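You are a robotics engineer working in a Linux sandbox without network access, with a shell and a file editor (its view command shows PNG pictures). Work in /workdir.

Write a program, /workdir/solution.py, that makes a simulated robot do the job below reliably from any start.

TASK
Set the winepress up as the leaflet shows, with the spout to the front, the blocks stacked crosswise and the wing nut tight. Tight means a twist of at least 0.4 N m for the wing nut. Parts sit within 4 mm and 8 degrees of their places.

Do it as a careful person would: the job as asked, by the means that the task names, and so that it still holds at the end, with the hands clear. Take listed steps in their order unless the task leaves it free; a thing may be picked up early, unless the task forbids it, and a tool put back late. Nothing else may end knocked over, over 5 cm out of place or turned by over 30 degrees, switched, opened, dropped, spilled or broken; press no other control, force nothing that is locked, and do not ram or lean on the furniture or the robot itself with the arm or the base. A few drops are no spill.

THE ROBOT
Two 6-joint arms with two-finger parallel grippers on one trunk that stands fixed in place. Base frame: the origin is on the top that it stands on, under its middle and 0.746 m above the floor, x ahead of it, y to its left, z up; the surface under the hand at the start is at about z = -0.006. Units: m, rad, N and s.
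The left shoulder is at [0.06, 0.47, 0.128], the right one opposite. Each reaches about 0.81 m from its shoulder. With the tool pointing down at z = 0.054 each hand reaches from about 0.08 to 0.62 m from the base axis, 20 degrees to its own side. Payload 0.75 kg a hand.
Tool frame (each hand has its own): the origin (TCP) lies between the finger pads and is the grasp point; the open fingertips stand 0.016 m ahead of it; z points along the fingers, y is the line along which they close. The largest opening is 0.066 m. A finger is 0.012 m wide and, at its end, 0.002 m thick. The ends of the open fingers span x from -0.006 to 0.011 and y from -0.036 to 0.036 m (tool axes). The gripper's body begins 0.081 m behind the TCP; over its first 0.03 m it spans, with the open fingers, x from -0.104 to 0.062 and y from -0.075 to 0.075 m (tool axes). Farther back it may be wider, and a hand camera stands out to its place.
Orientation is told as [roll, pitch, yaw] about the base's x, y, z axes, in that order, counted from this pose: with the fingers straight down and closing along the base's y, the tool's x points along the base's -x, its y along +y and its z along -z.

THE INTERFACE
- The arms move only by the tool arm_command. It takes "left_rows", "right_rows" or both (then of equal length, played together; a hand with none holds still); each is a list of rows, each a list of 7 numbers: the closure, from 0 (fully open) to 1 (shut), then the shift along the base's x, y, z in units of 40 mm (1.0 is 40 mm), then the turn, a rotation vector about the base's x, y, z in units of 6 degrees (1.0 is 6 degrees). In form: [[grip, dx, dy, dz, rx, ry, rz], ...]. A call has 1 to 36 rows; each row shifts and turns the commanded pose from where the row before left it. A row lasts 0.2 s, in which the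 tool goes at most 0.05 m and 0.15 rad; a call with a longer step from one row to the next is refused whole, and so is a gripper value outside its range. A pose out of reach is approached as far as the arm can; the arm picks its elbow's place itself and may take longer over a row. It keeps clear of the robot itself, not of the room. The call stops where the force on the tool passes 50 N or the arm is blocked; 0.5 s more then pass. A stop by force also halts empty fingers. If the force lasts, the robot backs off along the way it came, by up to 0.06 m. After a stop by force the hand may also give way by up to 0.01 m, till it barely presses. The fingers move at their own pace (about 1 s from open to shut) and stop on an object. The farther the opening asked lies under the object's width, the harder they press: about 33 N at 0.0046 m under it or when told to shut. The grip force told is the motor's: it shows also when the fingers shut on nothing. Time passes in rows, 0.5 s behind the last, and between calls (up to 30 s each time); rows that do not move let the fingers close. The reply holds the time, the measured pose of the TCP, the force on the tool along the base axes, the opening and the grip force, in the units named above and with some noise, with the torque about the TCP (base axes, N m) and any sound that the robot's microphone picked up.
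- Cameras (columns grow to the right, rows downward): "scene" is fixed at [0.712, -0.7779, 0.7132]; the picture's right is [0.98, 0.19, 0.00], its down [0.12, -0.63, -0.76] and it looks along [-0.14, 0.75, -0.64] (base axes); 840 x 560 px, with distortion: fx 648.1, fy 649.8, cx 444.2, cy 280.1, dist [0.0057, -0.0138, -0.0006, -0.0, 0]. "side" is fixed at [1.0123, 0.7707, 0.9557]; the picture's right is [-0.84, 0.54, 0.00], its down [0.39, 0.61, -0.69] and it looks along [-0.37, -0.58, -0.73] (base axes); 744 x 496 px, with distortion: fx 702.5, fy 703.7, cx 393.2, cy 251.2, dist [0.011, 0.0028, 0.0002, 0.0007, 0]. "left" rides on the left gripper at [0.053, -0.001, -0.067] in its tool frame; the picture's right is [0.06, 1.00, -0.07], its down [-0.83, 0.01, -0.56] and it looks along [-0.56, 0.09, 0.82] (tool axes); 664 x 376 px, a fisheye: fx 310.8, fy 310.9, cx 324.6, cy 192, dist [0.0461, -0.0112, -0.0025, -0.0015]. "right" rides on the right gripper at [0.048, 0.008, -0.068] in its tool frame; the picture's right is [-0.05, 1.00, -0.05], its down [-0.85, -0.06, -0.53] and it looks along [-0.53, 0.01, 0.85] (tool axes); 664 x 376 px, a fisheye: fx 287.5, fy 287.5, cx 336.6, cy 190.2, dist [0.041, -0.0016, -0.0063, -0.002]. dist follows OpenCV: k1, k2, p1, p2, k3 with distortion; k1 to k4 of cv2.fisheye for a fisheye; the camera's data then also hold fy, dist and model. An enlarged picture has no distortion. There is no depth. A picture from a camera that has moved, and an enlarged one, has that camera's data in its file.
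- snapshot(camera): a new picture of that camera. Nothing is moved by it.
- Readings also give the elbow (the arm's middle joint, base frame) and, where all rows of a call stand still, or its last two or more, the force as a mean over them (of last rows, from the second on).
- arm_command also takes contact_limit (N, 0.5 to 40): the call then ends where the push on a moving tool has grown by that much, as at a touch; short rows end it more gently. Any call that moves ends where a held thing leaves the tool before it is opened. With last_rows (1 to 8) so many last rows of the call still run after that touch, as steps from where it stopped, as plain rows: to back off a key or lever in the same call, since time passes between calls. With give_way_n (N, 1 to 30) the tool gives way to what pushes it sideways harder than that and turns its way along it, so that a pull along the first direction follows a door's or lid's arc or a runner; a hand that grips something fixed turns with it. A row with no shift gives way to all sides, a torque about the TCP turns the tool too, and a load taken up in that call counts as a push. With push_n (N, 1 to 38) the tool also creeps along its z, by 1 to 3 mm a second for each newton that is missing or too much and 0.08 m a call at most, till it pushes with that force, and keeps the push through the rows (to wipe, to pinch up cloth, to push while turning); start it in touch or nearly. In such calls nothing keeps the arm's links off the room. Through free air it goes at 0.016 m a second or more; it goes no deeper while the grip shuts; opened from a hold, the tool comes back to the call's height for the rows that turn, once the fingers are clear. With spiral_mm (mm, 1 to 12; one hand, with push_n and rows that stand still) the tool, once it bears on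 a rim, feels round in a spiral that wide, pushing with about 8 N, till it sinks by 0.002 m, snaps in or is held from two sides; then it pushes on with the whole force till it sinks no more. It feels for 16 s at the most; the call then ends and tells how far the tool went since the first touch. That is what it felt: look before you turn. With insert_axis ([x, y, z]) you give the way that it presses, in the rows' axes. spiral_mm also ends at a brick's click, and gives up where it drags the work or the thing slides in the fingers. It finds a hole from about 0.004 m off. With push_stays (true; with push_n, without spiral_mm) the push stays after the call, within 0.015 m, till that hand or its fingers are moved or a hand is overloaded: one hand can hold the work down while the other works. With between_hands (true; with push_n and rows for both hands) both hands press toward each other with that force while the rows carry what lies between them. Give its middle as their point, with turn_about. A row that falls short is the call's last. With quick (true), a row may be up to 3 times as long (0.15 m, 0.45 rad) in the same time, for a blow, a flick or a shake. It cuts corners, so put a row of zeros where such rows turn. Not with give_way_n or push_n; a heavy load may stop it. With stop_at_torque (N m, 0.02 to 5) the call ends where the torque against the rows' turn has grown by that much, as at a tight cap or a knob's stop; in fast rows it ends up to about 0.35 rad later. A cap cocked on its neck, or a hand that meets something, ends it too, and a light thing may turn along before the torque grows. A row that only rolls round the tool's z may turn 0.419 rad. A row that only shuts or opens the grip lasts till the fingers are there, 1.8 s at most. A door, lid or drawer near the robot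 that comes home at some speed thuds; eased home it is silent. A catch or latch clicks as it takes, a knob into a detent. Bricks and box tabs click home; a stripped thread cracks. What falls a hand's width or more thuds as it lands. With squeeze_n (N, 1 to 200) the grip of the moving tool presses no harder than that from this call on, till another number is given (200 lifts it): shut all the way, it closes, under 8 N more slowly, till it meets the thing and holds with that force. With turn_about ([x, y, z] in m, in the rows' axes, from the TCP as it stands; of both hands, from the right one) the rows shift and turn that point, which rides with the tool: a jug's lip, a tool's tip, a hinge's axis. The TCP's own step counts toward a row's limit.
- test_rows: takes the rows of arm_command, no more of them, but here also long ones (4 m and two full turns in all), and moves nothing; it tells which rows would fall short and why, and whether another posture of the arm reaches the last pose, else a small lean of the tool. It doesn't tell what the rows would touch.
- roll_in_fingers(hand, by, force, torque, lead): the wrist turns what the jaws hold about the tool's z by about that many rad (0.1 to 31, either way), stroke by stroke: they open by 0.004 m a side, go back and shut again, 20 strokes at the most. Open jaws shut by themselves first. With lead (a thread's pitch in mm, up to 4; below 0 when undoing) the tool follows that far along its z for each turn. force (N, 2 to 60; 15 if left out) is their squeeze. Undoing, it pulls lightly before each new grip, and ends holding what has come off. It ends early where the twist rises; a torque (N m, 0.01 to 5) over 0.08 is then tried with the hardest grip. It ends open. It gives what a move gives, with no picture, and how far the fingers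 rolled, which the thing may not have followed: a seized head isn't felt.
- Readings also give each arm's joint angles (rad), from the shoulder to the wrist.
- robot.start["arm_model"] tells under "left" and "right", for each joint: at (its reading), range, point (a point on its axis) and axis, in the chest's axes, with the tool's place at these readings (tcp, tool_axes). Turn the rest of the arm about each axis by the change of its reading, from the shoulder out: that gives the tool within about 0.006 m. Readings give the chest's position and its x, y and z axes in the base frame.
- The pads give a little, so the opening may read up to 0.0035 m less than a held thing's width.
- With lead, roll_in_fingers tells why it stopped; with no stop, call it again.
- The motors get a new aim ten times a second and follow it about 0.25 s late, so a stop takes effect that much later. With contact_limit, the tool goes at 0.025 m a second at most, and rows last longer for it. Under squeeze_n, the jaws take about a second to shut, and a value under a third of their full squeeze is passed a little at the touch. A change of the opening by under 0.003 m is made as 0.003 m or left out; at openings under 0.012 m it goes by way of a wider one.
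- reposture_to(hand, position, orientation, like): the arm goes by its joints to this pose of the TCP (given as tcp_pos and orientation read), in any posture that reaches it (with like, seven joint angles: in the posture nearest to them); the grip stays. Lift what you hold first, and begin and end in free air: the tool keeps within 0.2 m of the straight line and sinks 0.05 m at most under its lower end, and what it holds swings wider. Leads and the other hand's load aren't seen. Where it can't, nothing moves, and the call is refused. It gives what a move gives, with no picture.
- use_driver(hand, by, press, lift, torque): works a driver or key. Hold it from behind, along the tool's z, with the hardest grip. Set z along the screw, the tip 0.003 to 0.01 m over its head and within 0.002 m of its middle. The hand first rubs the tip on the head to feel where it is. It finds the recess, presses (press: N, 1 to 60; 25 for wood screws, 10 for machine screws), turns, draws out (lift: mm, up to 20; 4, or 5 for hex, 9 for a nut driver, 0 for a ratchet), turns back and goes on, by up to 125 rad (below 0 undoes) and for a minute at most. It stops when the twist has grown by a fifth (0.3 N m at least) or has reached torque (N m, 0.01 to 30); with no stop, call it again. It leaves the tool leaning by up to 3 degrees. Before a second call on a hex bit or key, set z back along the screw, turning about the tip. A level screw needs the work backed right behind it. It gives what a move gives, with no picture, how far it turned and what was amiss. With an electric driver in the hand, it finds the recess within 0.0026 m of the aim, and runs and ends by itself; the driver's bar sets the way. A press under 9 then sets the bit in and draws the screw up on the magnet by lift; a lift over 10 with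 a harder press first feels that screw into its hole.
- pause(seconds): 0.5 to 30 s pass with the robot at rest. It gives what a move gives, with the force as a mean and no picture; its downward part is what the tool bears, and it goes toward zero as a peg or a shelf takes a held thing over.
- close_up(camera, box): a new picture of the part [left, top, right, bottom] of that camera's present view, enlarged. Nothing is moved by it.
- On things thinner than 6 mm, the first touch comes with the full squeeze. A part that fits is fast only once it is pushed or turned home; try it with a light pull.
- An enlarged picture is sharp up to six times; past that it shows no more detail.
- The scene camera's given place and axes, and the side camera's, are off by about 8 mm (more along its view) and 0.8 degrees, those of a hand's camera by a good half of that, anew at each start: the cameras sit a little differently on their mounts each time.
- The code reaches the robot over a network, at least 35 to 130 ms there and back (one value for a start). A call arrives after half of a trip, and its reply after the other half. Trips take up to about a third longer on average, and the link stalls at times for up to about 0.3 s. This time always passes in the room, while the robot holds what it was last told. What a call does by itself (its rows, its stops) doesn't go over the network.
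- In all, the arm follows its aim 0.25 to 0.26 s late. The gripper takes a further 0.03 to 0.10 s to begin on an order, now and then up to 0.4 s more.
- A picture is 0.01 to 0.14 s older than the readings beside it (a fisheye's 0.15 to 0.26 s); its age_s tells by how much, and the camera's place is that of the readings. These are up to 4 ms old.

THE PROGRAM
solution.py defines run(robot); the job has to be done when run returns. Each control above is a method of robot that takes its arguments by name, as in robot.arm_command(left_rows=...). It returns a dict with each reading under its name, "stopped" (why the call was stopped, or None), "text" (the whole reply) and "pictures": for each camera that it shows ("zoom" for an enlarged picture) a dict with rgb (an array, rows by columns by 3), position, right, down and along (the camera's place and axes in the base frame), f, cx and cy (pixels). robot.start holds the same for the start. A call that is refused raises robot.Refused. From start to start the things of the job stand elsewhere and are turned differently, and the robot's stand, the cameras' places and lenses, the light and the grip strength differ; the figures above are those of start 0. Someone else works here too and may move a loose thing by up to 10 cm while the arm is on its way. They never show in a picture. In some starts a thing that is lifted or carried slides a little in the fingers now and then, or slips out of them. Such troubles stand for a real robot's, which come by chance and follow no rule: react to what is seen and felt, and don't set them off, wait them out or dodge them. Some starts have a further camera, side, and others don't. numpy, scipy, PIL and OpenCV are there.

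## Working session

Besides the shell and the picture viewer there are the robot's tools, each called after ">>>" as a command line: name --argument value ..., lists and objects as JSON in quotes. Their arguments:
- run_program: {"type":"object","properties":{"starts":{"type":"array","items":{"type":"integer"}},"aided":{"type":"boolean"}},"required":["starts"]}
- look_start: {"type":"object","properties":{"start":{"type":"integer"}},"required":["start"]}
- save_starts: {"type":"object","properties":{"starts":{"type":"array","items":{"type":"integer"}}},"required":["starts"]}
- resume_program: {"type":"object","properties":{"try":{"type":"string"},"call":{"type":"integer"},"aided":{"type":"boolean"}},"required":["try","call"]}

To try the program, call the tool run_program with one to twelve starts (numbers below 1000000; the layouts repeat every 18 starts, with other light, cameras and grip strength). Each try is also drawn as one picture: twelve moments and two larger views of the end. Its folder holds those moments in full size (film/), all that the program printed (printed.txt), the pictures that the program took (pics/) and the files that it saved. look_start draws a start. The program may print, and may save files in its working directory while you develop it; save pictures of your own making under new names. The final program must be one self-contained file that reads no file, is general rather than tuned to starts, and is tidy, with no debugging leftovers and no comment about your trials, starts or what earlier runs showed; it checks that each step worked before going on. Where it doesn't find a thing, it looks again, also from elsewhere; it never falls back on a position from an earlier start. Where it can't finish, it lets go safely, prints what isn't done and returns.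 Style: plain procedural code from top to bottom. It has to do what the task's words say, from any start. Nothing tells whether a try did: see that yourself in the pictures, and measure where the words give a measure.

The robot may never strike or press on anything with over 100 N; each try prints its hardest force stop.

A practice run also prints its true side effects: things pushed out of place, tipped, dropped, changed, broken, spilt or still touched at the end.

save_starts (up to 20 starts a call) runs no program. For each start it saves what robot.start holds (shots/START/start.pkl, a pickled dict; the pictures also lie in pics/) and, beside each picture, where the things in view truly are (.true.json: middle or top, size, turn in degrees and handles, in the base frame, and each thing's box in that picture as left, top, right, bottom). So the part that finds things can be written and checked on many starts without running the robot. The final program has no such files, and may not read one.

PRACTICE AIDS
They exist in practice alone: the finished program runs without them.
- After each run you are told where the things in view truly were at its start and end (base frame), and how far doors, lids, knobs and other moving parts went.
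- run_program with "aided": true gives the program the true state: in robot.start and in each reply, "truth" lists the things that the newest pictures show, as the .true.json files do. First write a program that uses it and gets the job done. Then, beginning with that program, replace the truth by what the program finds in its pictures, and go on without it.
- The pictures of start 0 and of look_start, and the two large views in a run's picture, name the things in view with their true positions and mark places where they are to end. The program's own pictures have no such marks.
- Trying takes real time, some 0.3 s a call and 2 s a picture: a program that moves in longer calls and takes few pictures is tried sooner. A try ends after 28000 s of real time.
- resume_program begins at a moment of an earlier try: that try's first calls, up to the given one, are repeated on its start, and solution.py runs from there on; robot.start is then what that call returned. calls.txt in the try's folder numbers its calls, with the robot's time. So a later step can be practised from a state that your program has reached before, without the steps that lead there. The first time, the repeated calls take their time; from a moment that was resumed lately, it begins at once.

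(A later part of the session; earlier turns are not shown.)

>>> run_program --starts '[200,201,202,203,204,205,206,207,208,209,210,211]'

```text
start 200: the program ran to its end; ended at 1271 s after 774 calls; force stops 0; side effects: none; picture: runs/058_start200/film.png
truly, at the start (base frame, m): winepress stand middle [0.453, 0.081, 0.107], turned 110.0 degrees; juice pan middle [0.454, -0.16, 0.019], turned 143.0 degrees; pulp basket middle [0.424, 0.268, 0.041], turned -81.0 degrees; half moon board middle [0.49, -0.353, 0.018], turned 150.0 degrees; half moon board middle [0.622, -0.329, 0.02], turned 61.0 degrees; press block middle [0.551, 0.235, 0.015], turned -5.0 degrees; press block middle [0.583, 0.277, 0.015], turned -169.0 degrees; press block middle [0.579, 0.326, 0.015], turned -176.0 degrees; press block middle [0.546, 0.383, 0.015], turned -165.0 degrees; pressure plate middle [0.469, 0.507, 0.011], turned 156.0 degrees; wing nut middle [0.607, -0.092, 0.022], turned 97.0 degrees; winepress leaflet middle [0.202, 0.016, 0.127], turned 99.0 degrees; winepress work board middle [0.502, 0.067, 0.0], turned 92.0 degrees
truly, at the end (base frame, m): winepress stand middle [0.435, 0.048, 0.107], turned 104.0 degrees; juice pan middle [0.465, 0.055, 0.051], turned 104.0 degrees; pulp basket middle [0.452, 0.052, 0.077], turned -76.0 degrees; half moon board middle [0.448, 0.074, 0.11], turned 104.0 degrees; half moon board middle [0.458, 0.029, 0.11], turned -76.0 degrees; press block middle [0.473, 0.056, 0.133], turned -75.0 degrees; press block middle [0.432, 0.047, 0.133], turned 105.0 degrees; press block middle [0.447, 0.073, 0.152], turned -165.0 degrees; press block middle [0.459, 0.031, 0.152], turned 15.0 degrees; pressure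 plate middle [0.454, 0.051, 0.173], turned 48.0 degrees; wing nut middle [0.453, 0.052, 0.2], turned 31.0 degrees; winepress leaflet middle [0.202, 0.016, 0.127], turned 99.0 degrees; winepress work board middle [0.501, 0.066, 0.0], turned 92.0 degrees
Mishap: the moon is not where it was.
The winepress is set up, and its wing nut took 0.75 N m.

start 201: the program ran to its end; ended at 1259 s after 713 calls; force stops 0; side effects: none; picture: runs/058_start201/film.png
truly, at the start (base frame, m): winepress stand middle [0.456, -0.024, 0.11], turned -3.0 degrees; juice pan middle [0.397, -0.271, 0.017], turned 124.0 degrees; pulp basket middle [0.433, 0.183, 0.04], turned -66.0 degrees; half moon board middle [0.317, -0.407, 0.017], turned -37.0 degrees; half moon board middle [0.554, -0.423, 0.017], turned -141.0 degrees; press block middle [0.544, 0.118, 0.013], turned 0.0 degrees; press block middle [0.554, 0.16, 0.013], turned 1.0 degrees; press block middle [0.545, 0.2, 0.013], turned -2.0 degrees; press block middle [0.549, 0.31, 0.013], turned -138.0 degrees; pressure plate middle [0.375, 0.389, 0.008], turned -144.0 degrees; wing nut middle [0.562, -0.216, 0.019], turned -34.0 degrees; winepress leaflet middle [0.171, -0.053, 0.123], turned 87.0 degrees; winepress work board middle [0.463, -0.048, -0.003], turned 88.0 degrees
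truly, at the end (base frame, m): winepress stand middle [0.417, 0.025, 0.11], turned -3.0 degrees; juice pan middle [0.415, -0.006, 0.05], turned -3.0 degrees; pulp basket middle [0.417, 0.007, 0.078], turned -3.0 degrees; half moon board middle [0.392, 0.009, 0.112], turned 177.0 degrees; half moon board middle [0.44, 0.005, 0.112], turned -3.0 degrees; press block middle [0.418, 0.029, 0.137], turned -2.0 degrees; press block middle [0.416, -0.015, 0.137], turned -2.0 degrees; press block middle [0.394, 0.008, 0.157], turned -92.0 degrees; press block middle [0.438, 0.006, 0.157], turned 88.0 degrees; pressure plate middle [0.416, 0.007, 0.178], turned 93.0 degrees; wing nut middle [0.416, 0.006, 0.207], turned -114.0 degrees; winepress leaflet middle [0.171, -0.053, 0.123], turned 87.0 degrees; winepress work board middle [0.463, -0.048, -0.003], turned 88.0 degrees
The winepress is set up, and its wing nut took 0.77 N m.

start 202: the program ran to its end; ended at 1198 s after 720 calls; force stops 0; side effects: none; picture: runs/058_start202/film.png
truly, at the start (base frame, m): winepress stand middle [0.512, -0.009, 0.109], turned 88.0 degrees; juice pan middle [0.469, -0.185, 0.018], turned 134.0 degrees; pulp basket middle [0.423, 0.228, 0.041], turned 10.0 degrees; half moon board middle [0.456, -0.37, 0.019], turned 138.0 degrees; half moon board middle [0.587, -0.407, 0.008], turned 104.0 degrees; press block middle [0.583, 0.185, 0.015], turned -5.0 degrees; press block middle [0.584, 0.232, 0.015], turned 168.0 degrees; press block middle [0.574, 0.274, 0.015], turned 1.0 degrees; press block middle [0.557, 0.307, 0.015], turned 178.0 degrees; pressure plate middle [0.548, 0.434, 0.011], turned -133.0 degrees; wing nut middle [0.619, -0.199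, 0.021], turned -78.0 degrees; yellow t-shirt middle [0.372, 0.732, 0.025], its own corners (two of the hem, then the upper outer ends) [[0.45, 0.742, -0.005], [0.379, 0.729, -0.005], [0.316, 0.828, -0.006], [0.431, 0.659, -0.006]], the middle of its top edge [0.287, 0.75, -0.002], 21% lying open; winepress leaflet middle [0.191, 0.059, 0.126], turned 94.0 degrees; winepress work board middle [0.506, 0.014, -0.001], turned 91.0 degrees
truly, at the end (base frame, m): winepress stand middle [0.446, 0.045, 0.109], turned 82.0 degrees; juice pan middle [0.476, 0.041, 0.051], turned 81.0 degrees; pulp basket middle [0.464, 0.042, 0.078], turned -98.0 degrees; half moon board middle [0.461, 0.019, 0.112], turned -98.0 degrees; half moon board middle [0.467, 0.067, 0.112], turned 82.0 degrees; press block middle [0.443, 0.045, 0.136], turned -98.0 degrees; press block middle [0.484, 0.04, 0.136], turned 82.0 degrees; press block middle [0.467, 0.063, 0.155], turned -8.0 degrees; press block middle [0.461, 0.022, 0.155], turned 172.0 degrees; pressure plate middle [0.464, 0.042, 0.176], turned 73.0 degrees; wing nut middle [0.464, 0.042, 0.204], turned 102.0 degrees; winepress leaflet middle [0.191, 0.059, 0.126], turned 94.0 degrees; winepress work board middle [0.507, 0.014, -0.001], turned 91.0 degrees
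The winepress is set up, and its wing nut took 0.77 N m.

start 203: the program ran to its end; ended at 1331 s after 786 calls; force stops 0; side effects: none; picture: runs/058_start203/film.png
truly, at the start (base frame, m): winepress stand middle [0.437, 0.007, 0.112], turned 92.0 degrees; juice pan middle [0.443, -0.211, 0.022], turned -34.0 degrees; pulp basket middle [0.375, 0.232, 0.045], turned 124.0 degrees; half moon board middle [0.405, -0.383, 0.023], turned -157.0 degrees; half moon board middle [0.617, -0.29, 0.023], turned -171.0 degrees; press block middle [0.532, 0.137, 0.018], turned -169.0 degrees; press block middle [0.523, 0.215, 0.018], turned 1.0 degrees; press block middle [0.54, 0.28, 0.018], turned 169.0 degrees; press block middle [0.517, 0.335, 0.018], turned -22.0 degrees; pressure plate middle [0.374, 0.376, 0.02], turned 38.0 degrees; wing nut middle [0.619, -0.133, 0.025], turned -81.0 degrees; winepress leaflet middle [0.195, -0.057, 0.13], turned 91.0 degrees; winepress work board middle [0.486, 0.003, 0.003], turned 96.0 degrees
truly, at the end (base frame, m): winepress stand middle [0.441, 0.009, 0.112], turned 89.0 degrees; juice pan middle [0.473, 0.009, 0.055], turned 89.0 degrees; pulp basket middle [0.459, 0.009, 0.082], turned 89.0 degrees; half moon board middle [0.459, 0.033, 0.115], turned 89.0 degrees; half moon board middle [0.459, -0.015, 0.115], turned -91.0 degrees; press block middle [0.48, 0.008, 0.139], turned 89.0 degrees; press block middle [0.438, 0.009, 0.139], turned -90.0 degrees; press block middle [0.459, -0.013, 0.158], turned 180.0 degrees; press block middle [0.46, 0.029, 0.158], turned -1.0 degrees; pressure plate middle [0.46, 0.009, 0.179], turned -71.0 degrees; wing nut middle [0.46, 0.009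, 0.207], turned -115.0 degrees; winepress leaflet middle [0.195, -0.057, 0.13], turned 91.0 degrees; winepress work board middle [0.487, 0.003, 0.003], turned 96.0 degrees
The winepress is set up, and its wing nut took 0.80 N m.

start 204: the program ran to its end; ended at 1139 s after 675 calls; force stops 0; side effects: none; picture: runs/058_start204/film.png
truly, at the start (base frame, m): winepress stand middle [0.452, 0.033, 0.114], turned 104.0 degrees; juice pan middle [0.437, -0.166, 0.022], turned 8.0 degrees; pulp basket middle [0.435, 0.273, 0.045], turned -140.0 degrees; half moon board middle [0.438, -0.371, 0.018], turned -17.0 degrees; half moon board middle [0.593, -0.322, 0.023], turned 42.0 degrees; press block middle [0.592, 0.207, 0.018], turned 12.0 degrees; press block middle [0.548, 0.25, 0.018], turned 8.0 degrees; press block middle [0.573, 0.326, 0.018], turned 30.0 degrees; press block middle [0.573, 0.382, 0.018], turned 7.0 degrees; pressure plate middle [0.466, 0.421, 0.019], turned 150.0 degrees; wing nut middle [0.587, -0.068, 0.025], turned -174.0 degrees; yellow t-shirt middle [0.396, 0.792, 0.028], its own corners (two of the hem, then the upper outer ends) [[0.475, 0.797, -0.002], [0.403, 0.788, -0.002], [0.347, 0.89, -0.003], [0.452, 0.716, -0.003]], the middle of its top edge [0.313, 0.814, 0.001], 21% lying open; winepress work board middle [0.492, 0.053, 0.002], turned 90.0 degrees; winepress leaflet middle [0.193, 0.148, 0.129], turned 92.0 degrees
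truly, at the end (base frame, m): winepress stand middle [0.431, 0.039, 0.114], turned 102.0 degrees; juice pan middle [0.463, 0.044, 0.056], turned 101.0 degrees; pulp basket middle [0.45, 0.042, 0.083], turned -78.0 degrees; half moon board middle [0.455, 0.018, 0.117], turned -78.0 degrees; half moon board middle [0.447, 0.067, 0.117], turned 100.0 degrees; press block middle [0.473, 0.048, 0.142], turned -80.0 degrees; press block middle [0.43, 0.04, 0.142], turned -80.0 degrees; press block middle [0.447, 0.065, 0.161], turned 10.0 degrees; press block middle [0.455, 0.022, 0.161], turned -169.0 degrees; pressure plate middle [0.451, 0.043, 0.183], turned 159.0 degrees; wing nut middle [0.449, 0.043, 0.211], turned -16.0 degrees; winepress leaflet middle [0.193, 0.148, 0.129], turned 92.0 degrees; winepress work board middle [0.492, 0.054, 0.002], turned 90.0 degrees
The winepress is set up, and its wing nut took 0.75 N m.

start 205: the program ran to its end; ended at 1283 s after 772 calls; force stops 0; side effects: none; picture: runs/058_start205/film.png
truly, at the start (base frame, m): winepress stand middle [0.521, -0.056, 0.111], turned 172.0 degrees; juice pan middle [0.422, -0.236, 0.021], turned -108.0 degrees; pulp basket middle [0.405, 0.268, 0.044], turned -127.0 degrees; half moon board middle [0.607, -0.472, 0.011], turned 103.0 degrees; half moon board middle [0.429, -0.428, 0.022], turned -117.0 degrees; press block middle [0.566, 0.096, 0.017], turned -22.0 degrees; press block middle [0.589, 0.153, 0.017], turned 157.0 degrees; press block middle [0.577, 0.215, 0.017], turned -21.0 degrees; press block middle [0.594, 0.281, 0.017], turned 2.0 degrees; pressure plate middle [0.419, 0.398, 0.013], turned 98.0 degrees; wing nut middle [0.602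, -0.252, 0.024], turned -169.0 degrees; winepress leaflet middle [0.206, -0.126, 0.129], turned 89.0 degrees; winepress work board middle [0.503, -0.041, 0.002], turned 87.0 degrees
truly, at the end (base frame, m): winepress stand middle [0.438, 0.005, 0.111], turned 174.0 degrees; juice pan middle [0.442, 0.035, 0.054], turned 174.0 degrees; pulp basket middle [0.44, 0.023, 0.081], turned 174.0 degrees; half moon board middle [0.416, 0.027, 0.114], turned 174.0 degrees; half moon board middle [0.463, 0.023, 0.114], turned -5.0 degrees; press block middle [0.462, 0.024, 0.157], turned -95.0 degrees; press block middle [0.442, 0.047, 0.138], turned 176.0 degrees; press block middle [0.438, 0.004, 0.138], turned -5.0 degrees; press block middle [0.419, 0.027, 0.157], turned -95.0 degrees; pressure plate middle [0.44, 0.025, 0.178], turned -91.0 degrees; wing nut middle [0.44, 0.023, 0.206], turned 21.0 degrees; winepress leaflet middle [0.206, -0.126, 0.129], turned 89.0 degrees; winepress work board middle [0.5, -0.038, 0.002], turned 87.0 degrees
Mishap: the plate is not where it was.
The winepress is set up, and its wing nut took 0.64 N m.

start 206: the program ran to its end; ended at 1167 s after 703 calls; force stops 0; side effects: none; picture: runs/058_start206/film.png
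truly, at the start (base frame, m): winepress stand middle [0.452, -0.035, 0.11], turned 98.0 degrees; juice pan middle [0.475, -0.207, 0.019], turned -46.0 degrees; pulp basket middle [0.377, 0.213, 0.042], turned 76.0 degrees; half moon board middle [0.479, -0.347, 0.02], turned -164.0 degrees; half moon board middle [0.625, -0.33, 0.02], turned 36.0 degrees; press block middle [0.546, 0.136, 0.015], turned -10.0 degrees; press block middle [0.514, 0.206, 0.015], turned 27.0 degrees; press block middle [0.553, 0.259, 0.015], turned -4.0 degrees; press block middle [0.517, 0.3, 0.015], turned -167.0 degrees; pressure plate middle [0.381, 0.376, 0.017], turned -128.0 degrees; wing nut middle [0.604, -0.098, 0.022], turned -136.0 degrees; winepress leaflet middle [0.172, -0.042, 0.126], turned 98.0 degrees; winepress work board middle [0.484, -0.006, 0.0], turned 96.0 degrees
truly, at the end (base frame, m): winepress stand middle [0.411, 0.027, 0.11], turned 101.0 degrees; juice pan middle [0.443, 0.033, 0.052], turned 101.0 degrees; pulp basket middle [0.43, 0.029, 0.079], turned 101.0 degrees; half moon board middle [0.433, 0.007, 0.113], turned -78.0 degrees; half moon board middle [0.425, 0.054, 0.113], turned 100.0 degrees; press block middle [0.45, 0.035, 0.137], turned -79.0 degrees; press block middle [0.407, 0.026, 0.137], turned -80.0 degrees; press block middle [0.424, 0.051, 0.156], turned 12.0 degrees; press block middle [0.433, 0.008, 0.156], turned -168.0 degrees; pressure plate middle [0.429, 0.029, 0.177], turned -91.0 degrees; wing nut middle [0.429, 0.031, 0.205], turned 78.0 degrees; winepress leaflet middle [0.172, -0.042, 0.126], turned 98.0 degrees; winepress work board middle [0.484, -0.005, 0.0], turned 96.0 degrees
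The winepress is set up, and its wing nut took 0.61 N m.

start 207: the program ran to its end; ended at 1356 s after 792 calls; force stops 0; side effects: none; picture: runs/058_start207/film.png
truly, at the start (base frame, m): winepress stand middle [0.451, -0.058, 0.112], turned 105.0 degrees; juice pan middle [0.463, -0.235, 0.022], turned -136.0 degrees; pulp basket middle [0.403, 0.158, 0.045], turned -93.0 degrees; half moon board middle [0.427, -0.408, 0.023], turned 55.0 degrees; half moon board middle [0.591, -0.281, 0.023], turned -162.0 degrees; press block middle [0.522, 0.101, 0.018], turned -38.0 degrees; press block middle [0.525, 0.174, 0.018], turned 8.0 degrees; press block middle [0.556, 0.221, 0.018], turned 158.0 degrees; press block middle [0.535, 0.292, 0.018], turned 142.0 degrees; pressure plate middle [0.319, 0.32, 0.019], turned 168.0 degrees; wing nut middle [0.596, -0.109, 0.025], turned -110.0 degrees; winepress leaflet middle [0.206, -0.112, 0.129], turned 90.0 degrees; winepress work board middle [0.49, -0.044, 0.002], turned 95.0 degrees
truly, at the end (base frame, m): winepress stand middle [0.404, -0.018, 0.112], turned 88.0 degrees; juice pan middle [0.435, -0.02, 0.055], turned 88.0 degrees; pulp basket middle [0.423, -0.018, 0.081], turned -92.0 degrees; half moon board middle [0.422, -0.043, 0.115], turned -92.0 degrees; half moon board middle [0.425, 0.005, 0.115], turned 88.0 degrees; press block middle [0.4, -0.017, 0.139], turned -92.0 degrees; press block middle [0.443, -0.018, 0.139], turned -91.0 degrees; press block middle [0.422, 0.004, 0.158], turned -1.0 degrees; press block middle [0.422, -0.04, 0.158], turned -1.0 degrees; pressure plate middle [0.423, -0.018, 0.179], turned 57.0 degrees; wing nut middle [0.422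, -0.018, 0.207], turned -113.0 degrees; winepress leaflet middle [0.206, -0.112, 0.129], turned 90.0 degrees; winepress work board middle [0.49, -0.044, 0.002], turned 95.0 degrees
The winepress is set up, and its wing nut took 0.48 N m.

start 208: the program ran to its end; ended at 1219 s after 746 calls; force stops 0; side effects: none; picture: runs/058_start208/film.png
truly, at the start (base frame, m): winepress stand middle [0.474, 0.101, 0.114], turned 98.0 degrees; juice pan middle [0.472, -0.122, 0.022], turned -122.0 degrees; pulp basket middle [0.39, 0.351, 0.045], turned 92.0 degrees; half moon board middle [0.457, -0.33, 0.017], turned -65.0 degrees; half moon board middle [0.628, -0.275, 0.023], turned 23.0 degrees; press block middle [0.576, 0.265, 0.018], turned 4.0 degrees; press block middle [0.586, 0.321, 0.018], turned -147.0 degrees; press block middle [0.582, 0.366, 0.018], turned 25.0 degrees; press block middle [0.54, 0.43, 0.018], turned 46.0 degrees; pressure plate middle [0.577, 0.512, 0.019], turned 167.0 degrees; wing nut middle [0.632, -0.082, 0.025], turned -5.0 degrees; yellow t-shirt middle [0.373, 0.822, 0.029], its own corners (two of the hem, then the upper outer ends) [[0.451, 0.833, -0.002], [0.38, 0.819, -0.002], [0.316, 0.917, -0.002], [0.433, 0.75, -0.002]], the middle of its top edge [0.288, 0.839, 0.002], 21% lying open
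truly, at the end (base frame, m): winepress stand middle [0.45, 0.069, 0.114], turned 89.0 degrees; juice pan middle [0.482, 0.068, 0.055], turned 89.0 degrees; pulp basket middle [0.469, 0.068, 0.082], turned 89.0 degrees; half moon board middle [0.47, 0.092, 0.116], turned 89.0 degrees; half moon board middle [0.469, 0.042, 0.116], turned -91.0 degrees; press block middle [0.447, 0.069, 0.141], turned -92.0 degrees; press block middle [0.49, 0.068, 0.141], turned 89.0 degrees; press block middle [0.469, 0.091, 0.16], turned -1.0 degrees; press block middle [0.468, 0.046, 0.16], turned -2.0 degrees; pressure plate middle [0.468, 0.068, 0.181], turned -163.0 degrees; wing nut middle [0.469, 0.068, 0.209], turned -175.0 degrees; winepress leaflet middle [0.192, 0.053, 0.129], turned 88.0 degrees; winepress work board middle [0.513, 0.106, 0.002], turned 94.0 degrees
The winepress is set up, and its wing nut took 0.61 N m.

start 209: the program ran to its end; ended at 1217 s after 736 calls; force stops 0; side effects: none; picture: runs/058_start209/film.png
truly, at the start (base frame, m): winepress stand middle [0.427, 0.027, 0.108], turned 75.0 degrees; juice pan middle [0.386, -0.165, 0.016], turned 160.0 degrees; pulp basket middle [0.409, 0.264, 0.039], turned 150.0 degrees; half moon board middle [0.415, -0.376, 0.015], turned -18.0 degrees; half moon board middle [0.59, -0.267, 0.017], turned 25.0 degrees; press block middle [0.549, 0.196, 0.012], turned 7.0 degrees; press block middle [0.54, 0.257, 0.012], turned -178.0 degrees; press block middle [0.572, 0.296, 0.012], turned 5.0 degrees; press block middle [0.536, 0.366, 0.012], turned 11.0 degrees; pressure plate middle [0.402, 0.426, 0.014], turned -92.0 degrees; wing nut middle [0.574, -0.066, 0.019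], turned -174.0 degrees; winepress leaflet middle [0.186, -0.035, 0.123], turned 90.0 degrees; yellow t-shirt middle [0.39, 0.766, 0.022], its own corners (two of the hem, then the upper outer ends) [[0.469, 0.771, -0.008], [0.397, 0.762, -0.008], [0.34, 0.864, -0.008], [0.445, 0.689, -0.008]], the middle of its top edge [0.306, 0.788, -0.004], 21% lying open; winepress work board middle [0.481, 0.038, -0.003], turned 88.0 degrees
truly, at the end (base frame, m): winepress stand middle [0.428, 0.027, 0.108], turned 74.0 degrees; juice pan middle [0.458, 0.019, 0.05], turned 74.0 degrees; pulp basket middle [0.445, 0.021, 0.077], turned 74.0 degrees; half moon board middle [0.453, 0.045, 0.111], turned 74.0 degrees; half moon board middle [0.438, -0.002, 0.111], turned -106.0 degrees; press block middle [0.425, 0.029, 0.135], turned -110.0 degrees; press block middle [0.466, 0.016, 0.135], turned 73.0 degrees; press block middle [0.451, 0.043, 0.155], turned -18.0 degrees; press block middle [0.439, 0.002, 0.155], turned -18.0 degrees; pressure plate middle [0.446, 0.021, 0.176], turned -159.0 degrees; wing nut middle [0.446, 0.022, 0.204], turned 121.0 degrees; winepress leaflet middle [0.186, -0.035, 0.123], turned 90.0 degrees; winepress work board middle [0.481, 0.038, -0.003], turned 88.0 degrees
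The winepress is set up, and its wing nut took 0.70 N m.

start 210: the program ran to its end; ended at 1419 s after 826 calls; force stops 0; side effects: none; picture: runs/058_start210/film.png
truly, at the start (base frame, m): winepress stand middle [0.554, -0.023, 0.11], turned -107.0 degrees; juice pan middle [0.403, -0.363, 0.02], turned 12.0 degrees; pulp basket middle [0.451, 0.172, 0.043], turned -88.0 degrees; half moon board middle [0.631, -0.229, 0.021], turned 155.0 degrees; half moon board middle [0.58, -0.422, 0.017], turned -29.0 degrees; press block middle [0.615, 0.153, 0.017], turned 11.0 degrees; press block middle [0.565, 0.229, 0.017], turned 5.0 degrees; press block middle [0.576, 0.267, 0.017], turned 4.0 degrees; press block middle [0.571, 0.322, 0.017], turned 147.0 degrees; pressure plate middle [0.445, 0.368, 0.018], turned 158.0 degrees; wing nut middle [0.641, -0.127, 0.023], turned 120.0 degrees; yellow t-shirt middle [0.382, 0.719, 0.027], its own corners (two of the hem, then the upper outer ends) [[0.46, 0.73, -0.003], [0.389, 0.716, -0.003], [0.325, 0.813, -0.004], [0.442, 0.646, -0.004]], the middle of its top edge [0.297, 0.735, 0.0], 21% lying open; winepress leaflet middle [0.2, -0.045, 0.128], turned 89.0 degrees; winepress work board middle [0.526, -0.003, 0.001], turned 94.0 degrees
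truly, at the end (base frame, m): winepress stand middle [0.481, -0.007, 0.11], turned -108.0 degrees; juice pan middle [0.452, 0.002, 0.053], turned -108.0 degrees; pulp basket middle [0.463, -0.002, 0.079], turned -108.0 degrees; half moon board middle [0.456, -0.025, 0.112], turned -108.0 degrees; half moon board middle [0.47, 0.021, 0.112], turned 73.0 degrees; press block middle [0.444, 0.005, 0.136], turned -108.0 degrees; press block middle [0.482, -0.008, 0.136], turned -108.0 degrees; press block middle [0.471, 0.019, 0.155], turned -21.0 degrees; press block middle [0.457, -0.021, 0.155], turned 161.0 degrees; pressure plate middle [0.463, 0.0, 0.175], turned 6.0 degrees; wing nut middle [0.463, -0.002, 0.202], turned -173.0 degrees; winepress leaflet middle [0.2, -0.045, 0.128], turned 89.0 degrees; winepress work board middle [0.526, -0.002, 0.001], turned 94.0 degrees
Mishap: no grip on the block leads to its place.
Mishap: the left arm stopped: stopped in row 12 (left hand): the held thing left the tool; the commanded pose is now the measured one.
Mishap: the plate is not where it was.
The winepress is set up, and its wing nut took 0.78 N m.

start 211: the program ran to its end; ended at 1237 s after 734 calls; force stops 0; side effects: none; picture: runs/058_start211/film.png
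truly, at the start (base frame, m): winepress stand middle [0.553, 0.061, 0.115], turned -18.0 degrees; juice pan middle [0.456, -0.177, 0.025], turned -79.0 degrees; pulp basket middle [0.476, 0.231, 0.048], turned 43.0 degrees; half moon board middle [0.442, -0.321, 0.026], turned -58.0 degrees; half moon board middle [0.541, -0.36, 0.026], turned 6.0 degrees; press block middle [0.624, 0.187, 0.021], turned 25.0 degrees; press block middle [0.597, 0.217, 0.021], turned 20.0 degrees; press block middle [0.611, 0.292, 0.021], turned -158.0 degrees; press block middle [0.612, 0.354, 0.021], turned -13.0 degrees; pressure plate middle [0.486, 0.407, 0.023], turned -45.0 degrees; wing nut middle [0.623, -0.176, 0.028], turned -1.0 degrees; yellow t-shirt middle [0.49, 0.779, 0.032], its own corners (two of the hem, then the upper outer ends) [[0.57, 0.778, 0.001], [0.497, 0.775, 0.001], [0.448, 0.881, 0.001], [0.54, 0.698, 0.001]], the middle of its top edge [0.408, 0.807, 0.005], 21% lying open
truly, at the end (base frame, m): winepress stand middle [0.489, 0.086, 0.115], turned -25.0 degrees; juice pan middle [0.476, 0.058, 0.058], turned -26.0 degrees; pulp basket middle [0.481, 0.069, 0.084], turned -26.0 degrees; half moon board middle [0.503, 0.06, 0.117], turned -25.0 degrees; half moon board middle [0.459, 0.08, 0.117], turned 154.0 degrees; press block middle [0.49, 0.088, 0.141], turned -26.0 degrees; press block middle [0.474, 0.05, 0.141], turned -25.0 degrees; press block middle [0.462, 0.077, 0.16], turned 64.0 degrees; press block middle [0.501, 0.059, 0.16], turned -115.0 degrees; pressure plate middle [0.482, 0.068, 0.181], turned -13.0 degrees; wing nut middle [0.481, 0.069, 0.209], turned -77.0 degrees; winepress leaflet middle [0.228, 0.121, 0.132],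 turned 82.0 degrees; winepress work board middle [0.527, 0.033, 0.006], turned 85.0 degrees
The winepress is set up, and its wing nut took 0.73 N m.
```

```bash
cd /workdir && cat > tmp/ends.txt <<'EOF'
200: .435 .048 .107 104; .465 .055 .051 104; .452 .052 .077 -76; .448 .074 .11 104; .458 .029 .11 -76; .473 .056 .133 -75; .432 .047 .133 105; .447 .073 .152 -165; .459 .031 .152 15; .454 .051 .173 48; .453 .052 .2 31
201: .417 .025 .11 -3; .415 -.006 .05 -3; .417 .007 .078 -3; .392 .009 .112 177; .44 .005 .112 -3; .418 .029 .137 -2; .416 -.015 .137 -2; .394 .008 .157 -92; .438 .006 .157 88; .416 .007 .178 93; .416 .006 .207 -114
202: .446 .045 .109 82; .476 .041 .051 81; .464 .042 .078 -98; .461 .019 .112 -98; .467 .067 .112 82; .443 .045 .136 -98; .484 .04 .136 82; .467 .063 .155 -8; .461 .022 .155 172; .464 .042 .176 73; .464 .042 .204 102
203: .441 .009 .112 89; .473 .009 .055 89; .459 .009 .082 89; .459 .033 .115 89; .459 -.015 .115 -91; .48 .008 .139 89; .438 .009 .139 -90; .459 -.013 .158 180; .46 .029 .158 -1; .46 .009 .179 -71; .46 .009 .207 -115
204: .431 .039 .114 102; .463 .044 .056 101; .45 .042 .083 -78; .455 .018 .117 -78; .447 .067 .117 100; .473 .048 .142 -80; .43 .04 .142 -80; .447 .065 .161 10; .455 .022 .161 -169; .451 .043 .183 159; .449 .043 .211 -16
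205: .438 .005 .111 174; .442 .035 .054 174; .44 .023 .081 174; .416 .027 .114 174; .463 .023 .114 -5; .462 .024 .157 -95; .442 .047 .138 176; .438 .004 .138 -5; .419 .027 .157 -95; .44 .025 .178 -91; .44 .023 .206 21
206: .411 .027 .11 101; .443 .033 .052 101; .43 .029 .079 101; .433 .007 .113 -78; .425 .054 .113 100; .45 .035 .137 -79; .407 .026 .137 -80; .424 .051 .156 12; .433 .008 .156 -168; .429 .029 .177 -91; .429 .031 .205 78
207: .404 -.018 .112 88; .435 -.02 .055 88; .423 -.018 .081 -92; .422 -.043 .115 -92; .425 .005 .115 88; .4 -.017 .139 -92; .443 -.018 .139 -91; .422 .004 .158 -1; .422 -.04 .158 -1; .423 -.018 .179 57; .422 -.018 .207 -113
208: .45 .069 .114 89; .482 .068 .055 89; .469 .068 .082 89; .47 .092 .116 89; .469 .042 .116 -91; .447 .069 .141 -92; .49 .068 .141 89; .469 .091 .16 -1; .468 .046 .16 -2; .468 .068 .181 -163; .469 .068 .209 -175
209: .428 .027 .108 74; .458 .019 .05 74; .445 .021 .077 74; .453 .045 .111 74; .438 -.002 .111 -106; .425 .029 .135 -110; .466 .016 .135 73; .451 .043 .155 -18; .439 .002 .155 -18; .446 .021 .176 -159; .446 .022 .204 121
210: .481 -.007 .11 -108; .452 .002 .053 -108; .463 -.002 .079 -108; .456 -.025 .112 -108; .47 .021 .112 73; .444 .005 .136 -108; .482 -.008 .136 -108; .471 .019 .155 -21; .457 -.021 .155 161; .463 0 .175 6; .463 -.002 .202 -173
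211: .489 .086 .115 -25; .476 .058 .058 -26; .481 .069 .084 -26; .503 .06 .117 -25; .459 .08 .117 154; .49 .088 .141 -26; .474 .05 .141 -25; .462 .077 .16 64; .501 .059 .16 -115; .482 .068 .181 -13; .481 .069 .209 -77
EOF
python3 dev/jtext.py tmp/ends.txt; cmp solution.py tmp/final_v3.py && echo same
```

```text
200 0.951 OK  pa 0.6 ba 0.8 mo 1.5 mo 0.9 lo 0.6 lo 1.5 up 0.8 up 1.8 pl 2.0 nu 0.5 gap -0.1
201 0.998 OK  pa 1.4 ba 1.5 mo 0.9 mo 1.9 lo 1.6 lo 1.6 up 1.3 up 1.1 pl 1.5 nu 0.0 gap 0.6
202 0.974 OK  pa 1.1 ba 0.6 mo 1.3 mo 0.4 lo 0.4 lo 1.8 up 0.9 up 1.1 pl 0.8 nu 0.6 gap 0.2
203 0.970 OK  pa 1.1 ba 1.0 mo 1.1 mo 0.4 lo 0.2 lo 0.9 up 1.1 up 0.5 pl 0.6 nu 0.6 gap 0.4
204 0.993 OK  pa 2.0 ba 1.2 mo 2.5/2 mo 1.2 lo 2.5/2 lo 2.2/2 up 2.1/2 up 1.1 pl 1.5 nu 0.6 gap -0.3
205 0.970 OK  pa 1.3 ba 0.9 mo 1.2 mo 2.2 lo 1.8 lo 2.4/2 up 1.4 up 3.0 pl 1.6 nu 0.4 gap 0.4
206 0.979 OK  pa 1.2 ba 1.7 mo 0.4 mo 1.0 lo 1.3 lo 0.6 up 1.6 up 1.7 pl 1.8 nu 0.6 gap 0.1
207 0.970 OK  pa 1.0 ba 0.8 mo 1.7 mo 0.8 lo 1.5 lo 1.6 up 1.9 up 0.4 pl 0.8 nu 0.8 gap 0.4
208 0.984 OK  pa 0.9 ba 1.0 mo 1.3 mo 2.7 lo 0.3 lo 0.6 up 1.2 up 1.5 pl 1.5 nu 0.7 gap -0.0
209 0.984 OK  pa 0.8 ba 1.4 mo 0.4 mo 1.6 lo 1.3/4 lo 0.9 up 1.1/2 up 1.5/2 pl 0.8 nu 0.2 gap -0.0
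210 0.956 OK  pa 0.6 ba 1.1 mo 1.6 mo 1.1 lo 1.7 lo 0.6 up 0.7 up 1.1/3 pl 1.9 nu 0.9 gap -0.2
211 0.965 OK  pa 0.2 ba 0.5 mo 1.0 mo 1.2 lo 1.0 lo 1.9 up 1.8 up 1.7 pl 1.7 nu 0.4 gap 0.5
same
```

View /workdir/runs/058_start207/film.png

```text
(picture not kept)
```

View /workdir/runs/058_start210/film.png

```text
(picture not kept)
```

```bash
cd /workdir && sed -n 175,242p src/h_nut.py; grep -n "TIGHT" src/*.py; tail -n 60 runs/058_start207/calls.txt | cut -c1-220
```

```text
    """Pushes one wing of the free nut away from the arm, by half a turn at most and not quite down to the plate."""
    far = bearing(hand, place("nut")[:3, 3])
    wing = (heading(place("nut")) - far - 25 * DEG) % np.pi + 25 * DEG
    turning = min(wing, (nut_gap() - 0.0004) / PITCH)
    angles = far + wing + np.linspace(42 * DEG, 17 * DEG - turning, int(turning / (8 * DEG)) + 5)
    stances = [(far, tilt * DEG, 8 * DEG) for tilt in range(20, 60, 2)]
    costs = [strain(joints_for(hand, cranking("nut", stance, angles, HOP)), 0.3).max() + 100 * stance[1] for stance in stances]
    crank("nut", hand, stances[np.argmin(costs)], angles)
    state["belief"]["nut"] = nudged(place("nut"), -turning * THREAD)
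    if not sees_nut(hand, other(hand), "scene"):
        raise Trouble("the nut has not turned with the fingers")


def nut_torque(hand):
    """The clockwise torque on the nut, beyond the joints' friction: the mean of what the wrist and the whole arm tell."""
    torques, joints = motor_torques(hand), read_joints(hand)
    load = torques - np.clip(torques, *torque_bounds(hand, joints))
    return (load[5] - np.linalg.solve(jacobian(hand, joints).T, load)[5]) / 2


def wind(hand):
    """Turns the nut through one stroke, with the open fingers against both wings. Gives the torques felt.

    The whole hand swings round the spindle, so that the fingers do not slide on the wings. That ends well past the
    torque asked, or where the whole press turns.
    """
    swings = np.arange(-25, 26, 5) * DEG
    roll = (bearing(hand, place("nut")[:3, 3]) - heading(place("nut"))) % np.pi - 100 * DEG
    drive(hand, route(hand, [read_joints(hand), joints_for(hand, over_nut(hand, roll - PLAY, swings[0], OVER_WINGS))], 0.03))
    settle(hand, over_nut(hand, roll - PLAY, swings[0], 0.04), 0.003, 0.005)
    settle(hand, over_nut(hand, roll - PLAY, swings[0]), 0.0015)
    before, torques = place("stand"), []
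    for swing, pose in zip(swings, [over_nut(hand, roll, swing) for swing in swings]):
        glide(hand, pose, 0.05)
        state["belief"]["nut"] = nudged(place("nut"), -5 * DEG * (len(torques) > 1) * THREAD)
        torques.append(nut_torque(hand))
        astray = norm(difference(tool(hand), over_nut(hand, roll, swing))[:3]) > 0.009 or max(torques) > TIGHT / 2 and not sees_nut(hand, "scene")
        if astray or torques[-1] > 2 * TIGHT or abs(difference(place("stand"), before)[5]) > 7 * DEG:
            break
    glide(hand, over_nut(hand, roll - PLAY, swing))
    glide(hand, over_nut(hand, roll - PLAY, swing, OVER_WINGS))
    if not sees_nut(hand, other(hand), "scene"):
        raise Trouble("the nut has not turned with the fingers")
    return torques[1:]


def tighten():
    """Winds the nut down to the plate and on. Gives the torque that it took there, as felt in at least two steps."""
    hand = min(HANDS, key=lambda hand: reach_to(hand, 0))
    stand_by(other(hand), [over_nut(hand, 0)])
    open_to(hand, FORK)
    travel(hand, over_nut(hand, 0, 0, OVER_WINGS))
    find_again("stand", hand)
    check_turn("nut", views_of("nut", hand, other(hand), "scene"))
    for _ in range(20):
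        if nut_gap() > 0.0007:
            spin(hand)
    open_to(hand, FORK)
    before, torques = place("stand"), [0.0, 0.0]
    for _ in range(14):
        torques += wind(hand)
        if sorted(torques)[-2] > 1.5 * TIGHT or abs(difference(place("stand"), before)[5]) > 18 * DEG:
            break
    if nut_gap() > 0.003:
        raise Trouble("the nut has not come down to the plate")
    return sorted(torques)[-2]


src/h_nut.py:89:TIGHT = 0.4
src/h_nut.py:211:        astray = norm(difference(tool(hand), over_nut(hand, roll, swing))[:3]) > 0.009 or max(torques) > TIGHT / 2 and not sees_nut(hand, "scene")
src/h_nut.py:212:        if astray or torques[-1] > 2 * TIGHT or abs(difference(place("stand"), before)[5]) > 7 * DEG:
src/h_nut.py:236:        if sorted(torques)[-2] > 1.5 * TIGHT or abs(difference(place("stand"), before)[5]) > 18 * DEG:
src/z_run.py:161:    return [f"{what} in place" for step, what in JOB.items() if vacant(step)] + ([] if torque > TIGHT else ["the wing nut tight"])
733 1290.8 s snapshot
734 1291.0 s close_up
735 1293.6 s arm_command
736 1293.7 s snapshot
737 1293.8 s close_up
738 1296.5 s arm_command
739 1296.6 s snapshot
740 1296.8 s close_up
741 1299.3 s arm_command
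742 1299.4 s snapshot
743 1299.7 s close_up
744 1302.3 s arm_command
745 1302.4 s snapshot
746 1302.6 s close_up
747 1305.1 s arm_command
748 1305.2 s snapshot
749 1305.4 s close_up
750 1307.9 s arm_command
751 1308.0 s snapshot
752 1308.2 s close_up
753 1310.7 s arm_command
754 1310.8 s snapshot
755 1311.0 s close_up
756 1313.7 s arm_command
757 1313.8 s snapshot
758 1313.9 s close_up
759 1317.5 s arm_command
760 1319.7 s arm_command
761 1319.8 s snapshot
762 1319.9 s close_up
763 1320.1 s close_up
764 1323.7 s arm_command
765 1325.3 s arm_command
766 1327.3 s arm_command
767 1328.9 s arm_command
768 1331.0 s arm_command
769 1332.4 s arm_command
770 1333.8 s arm_command
771 1333.9 s snapshot
772 1334.0 s close_up
773 1336.7 s arm_command
774 1336.8 s snapshot
775 1337.0 s close_up
776 1339.5 s arm_command
777 1339.7 s snapshot
778 1339.8 s close_up
779 1342.3 s arm_command
780 1342.4 s snapshot
781 1342.6 s close_up
782 1346.2 s arm_command
783 1348.5 s arm_command
784 1348.6 s snapshot
785 1348.7 s close_up
786 1348.9 s close_up
787 1352.3 s arm_command
788 1355.4 s arm_command
789 1355.5 s snapshot
790 1355.9 s snapshot
791 1356.1 s close_up
792 1356.2 s close_up
```

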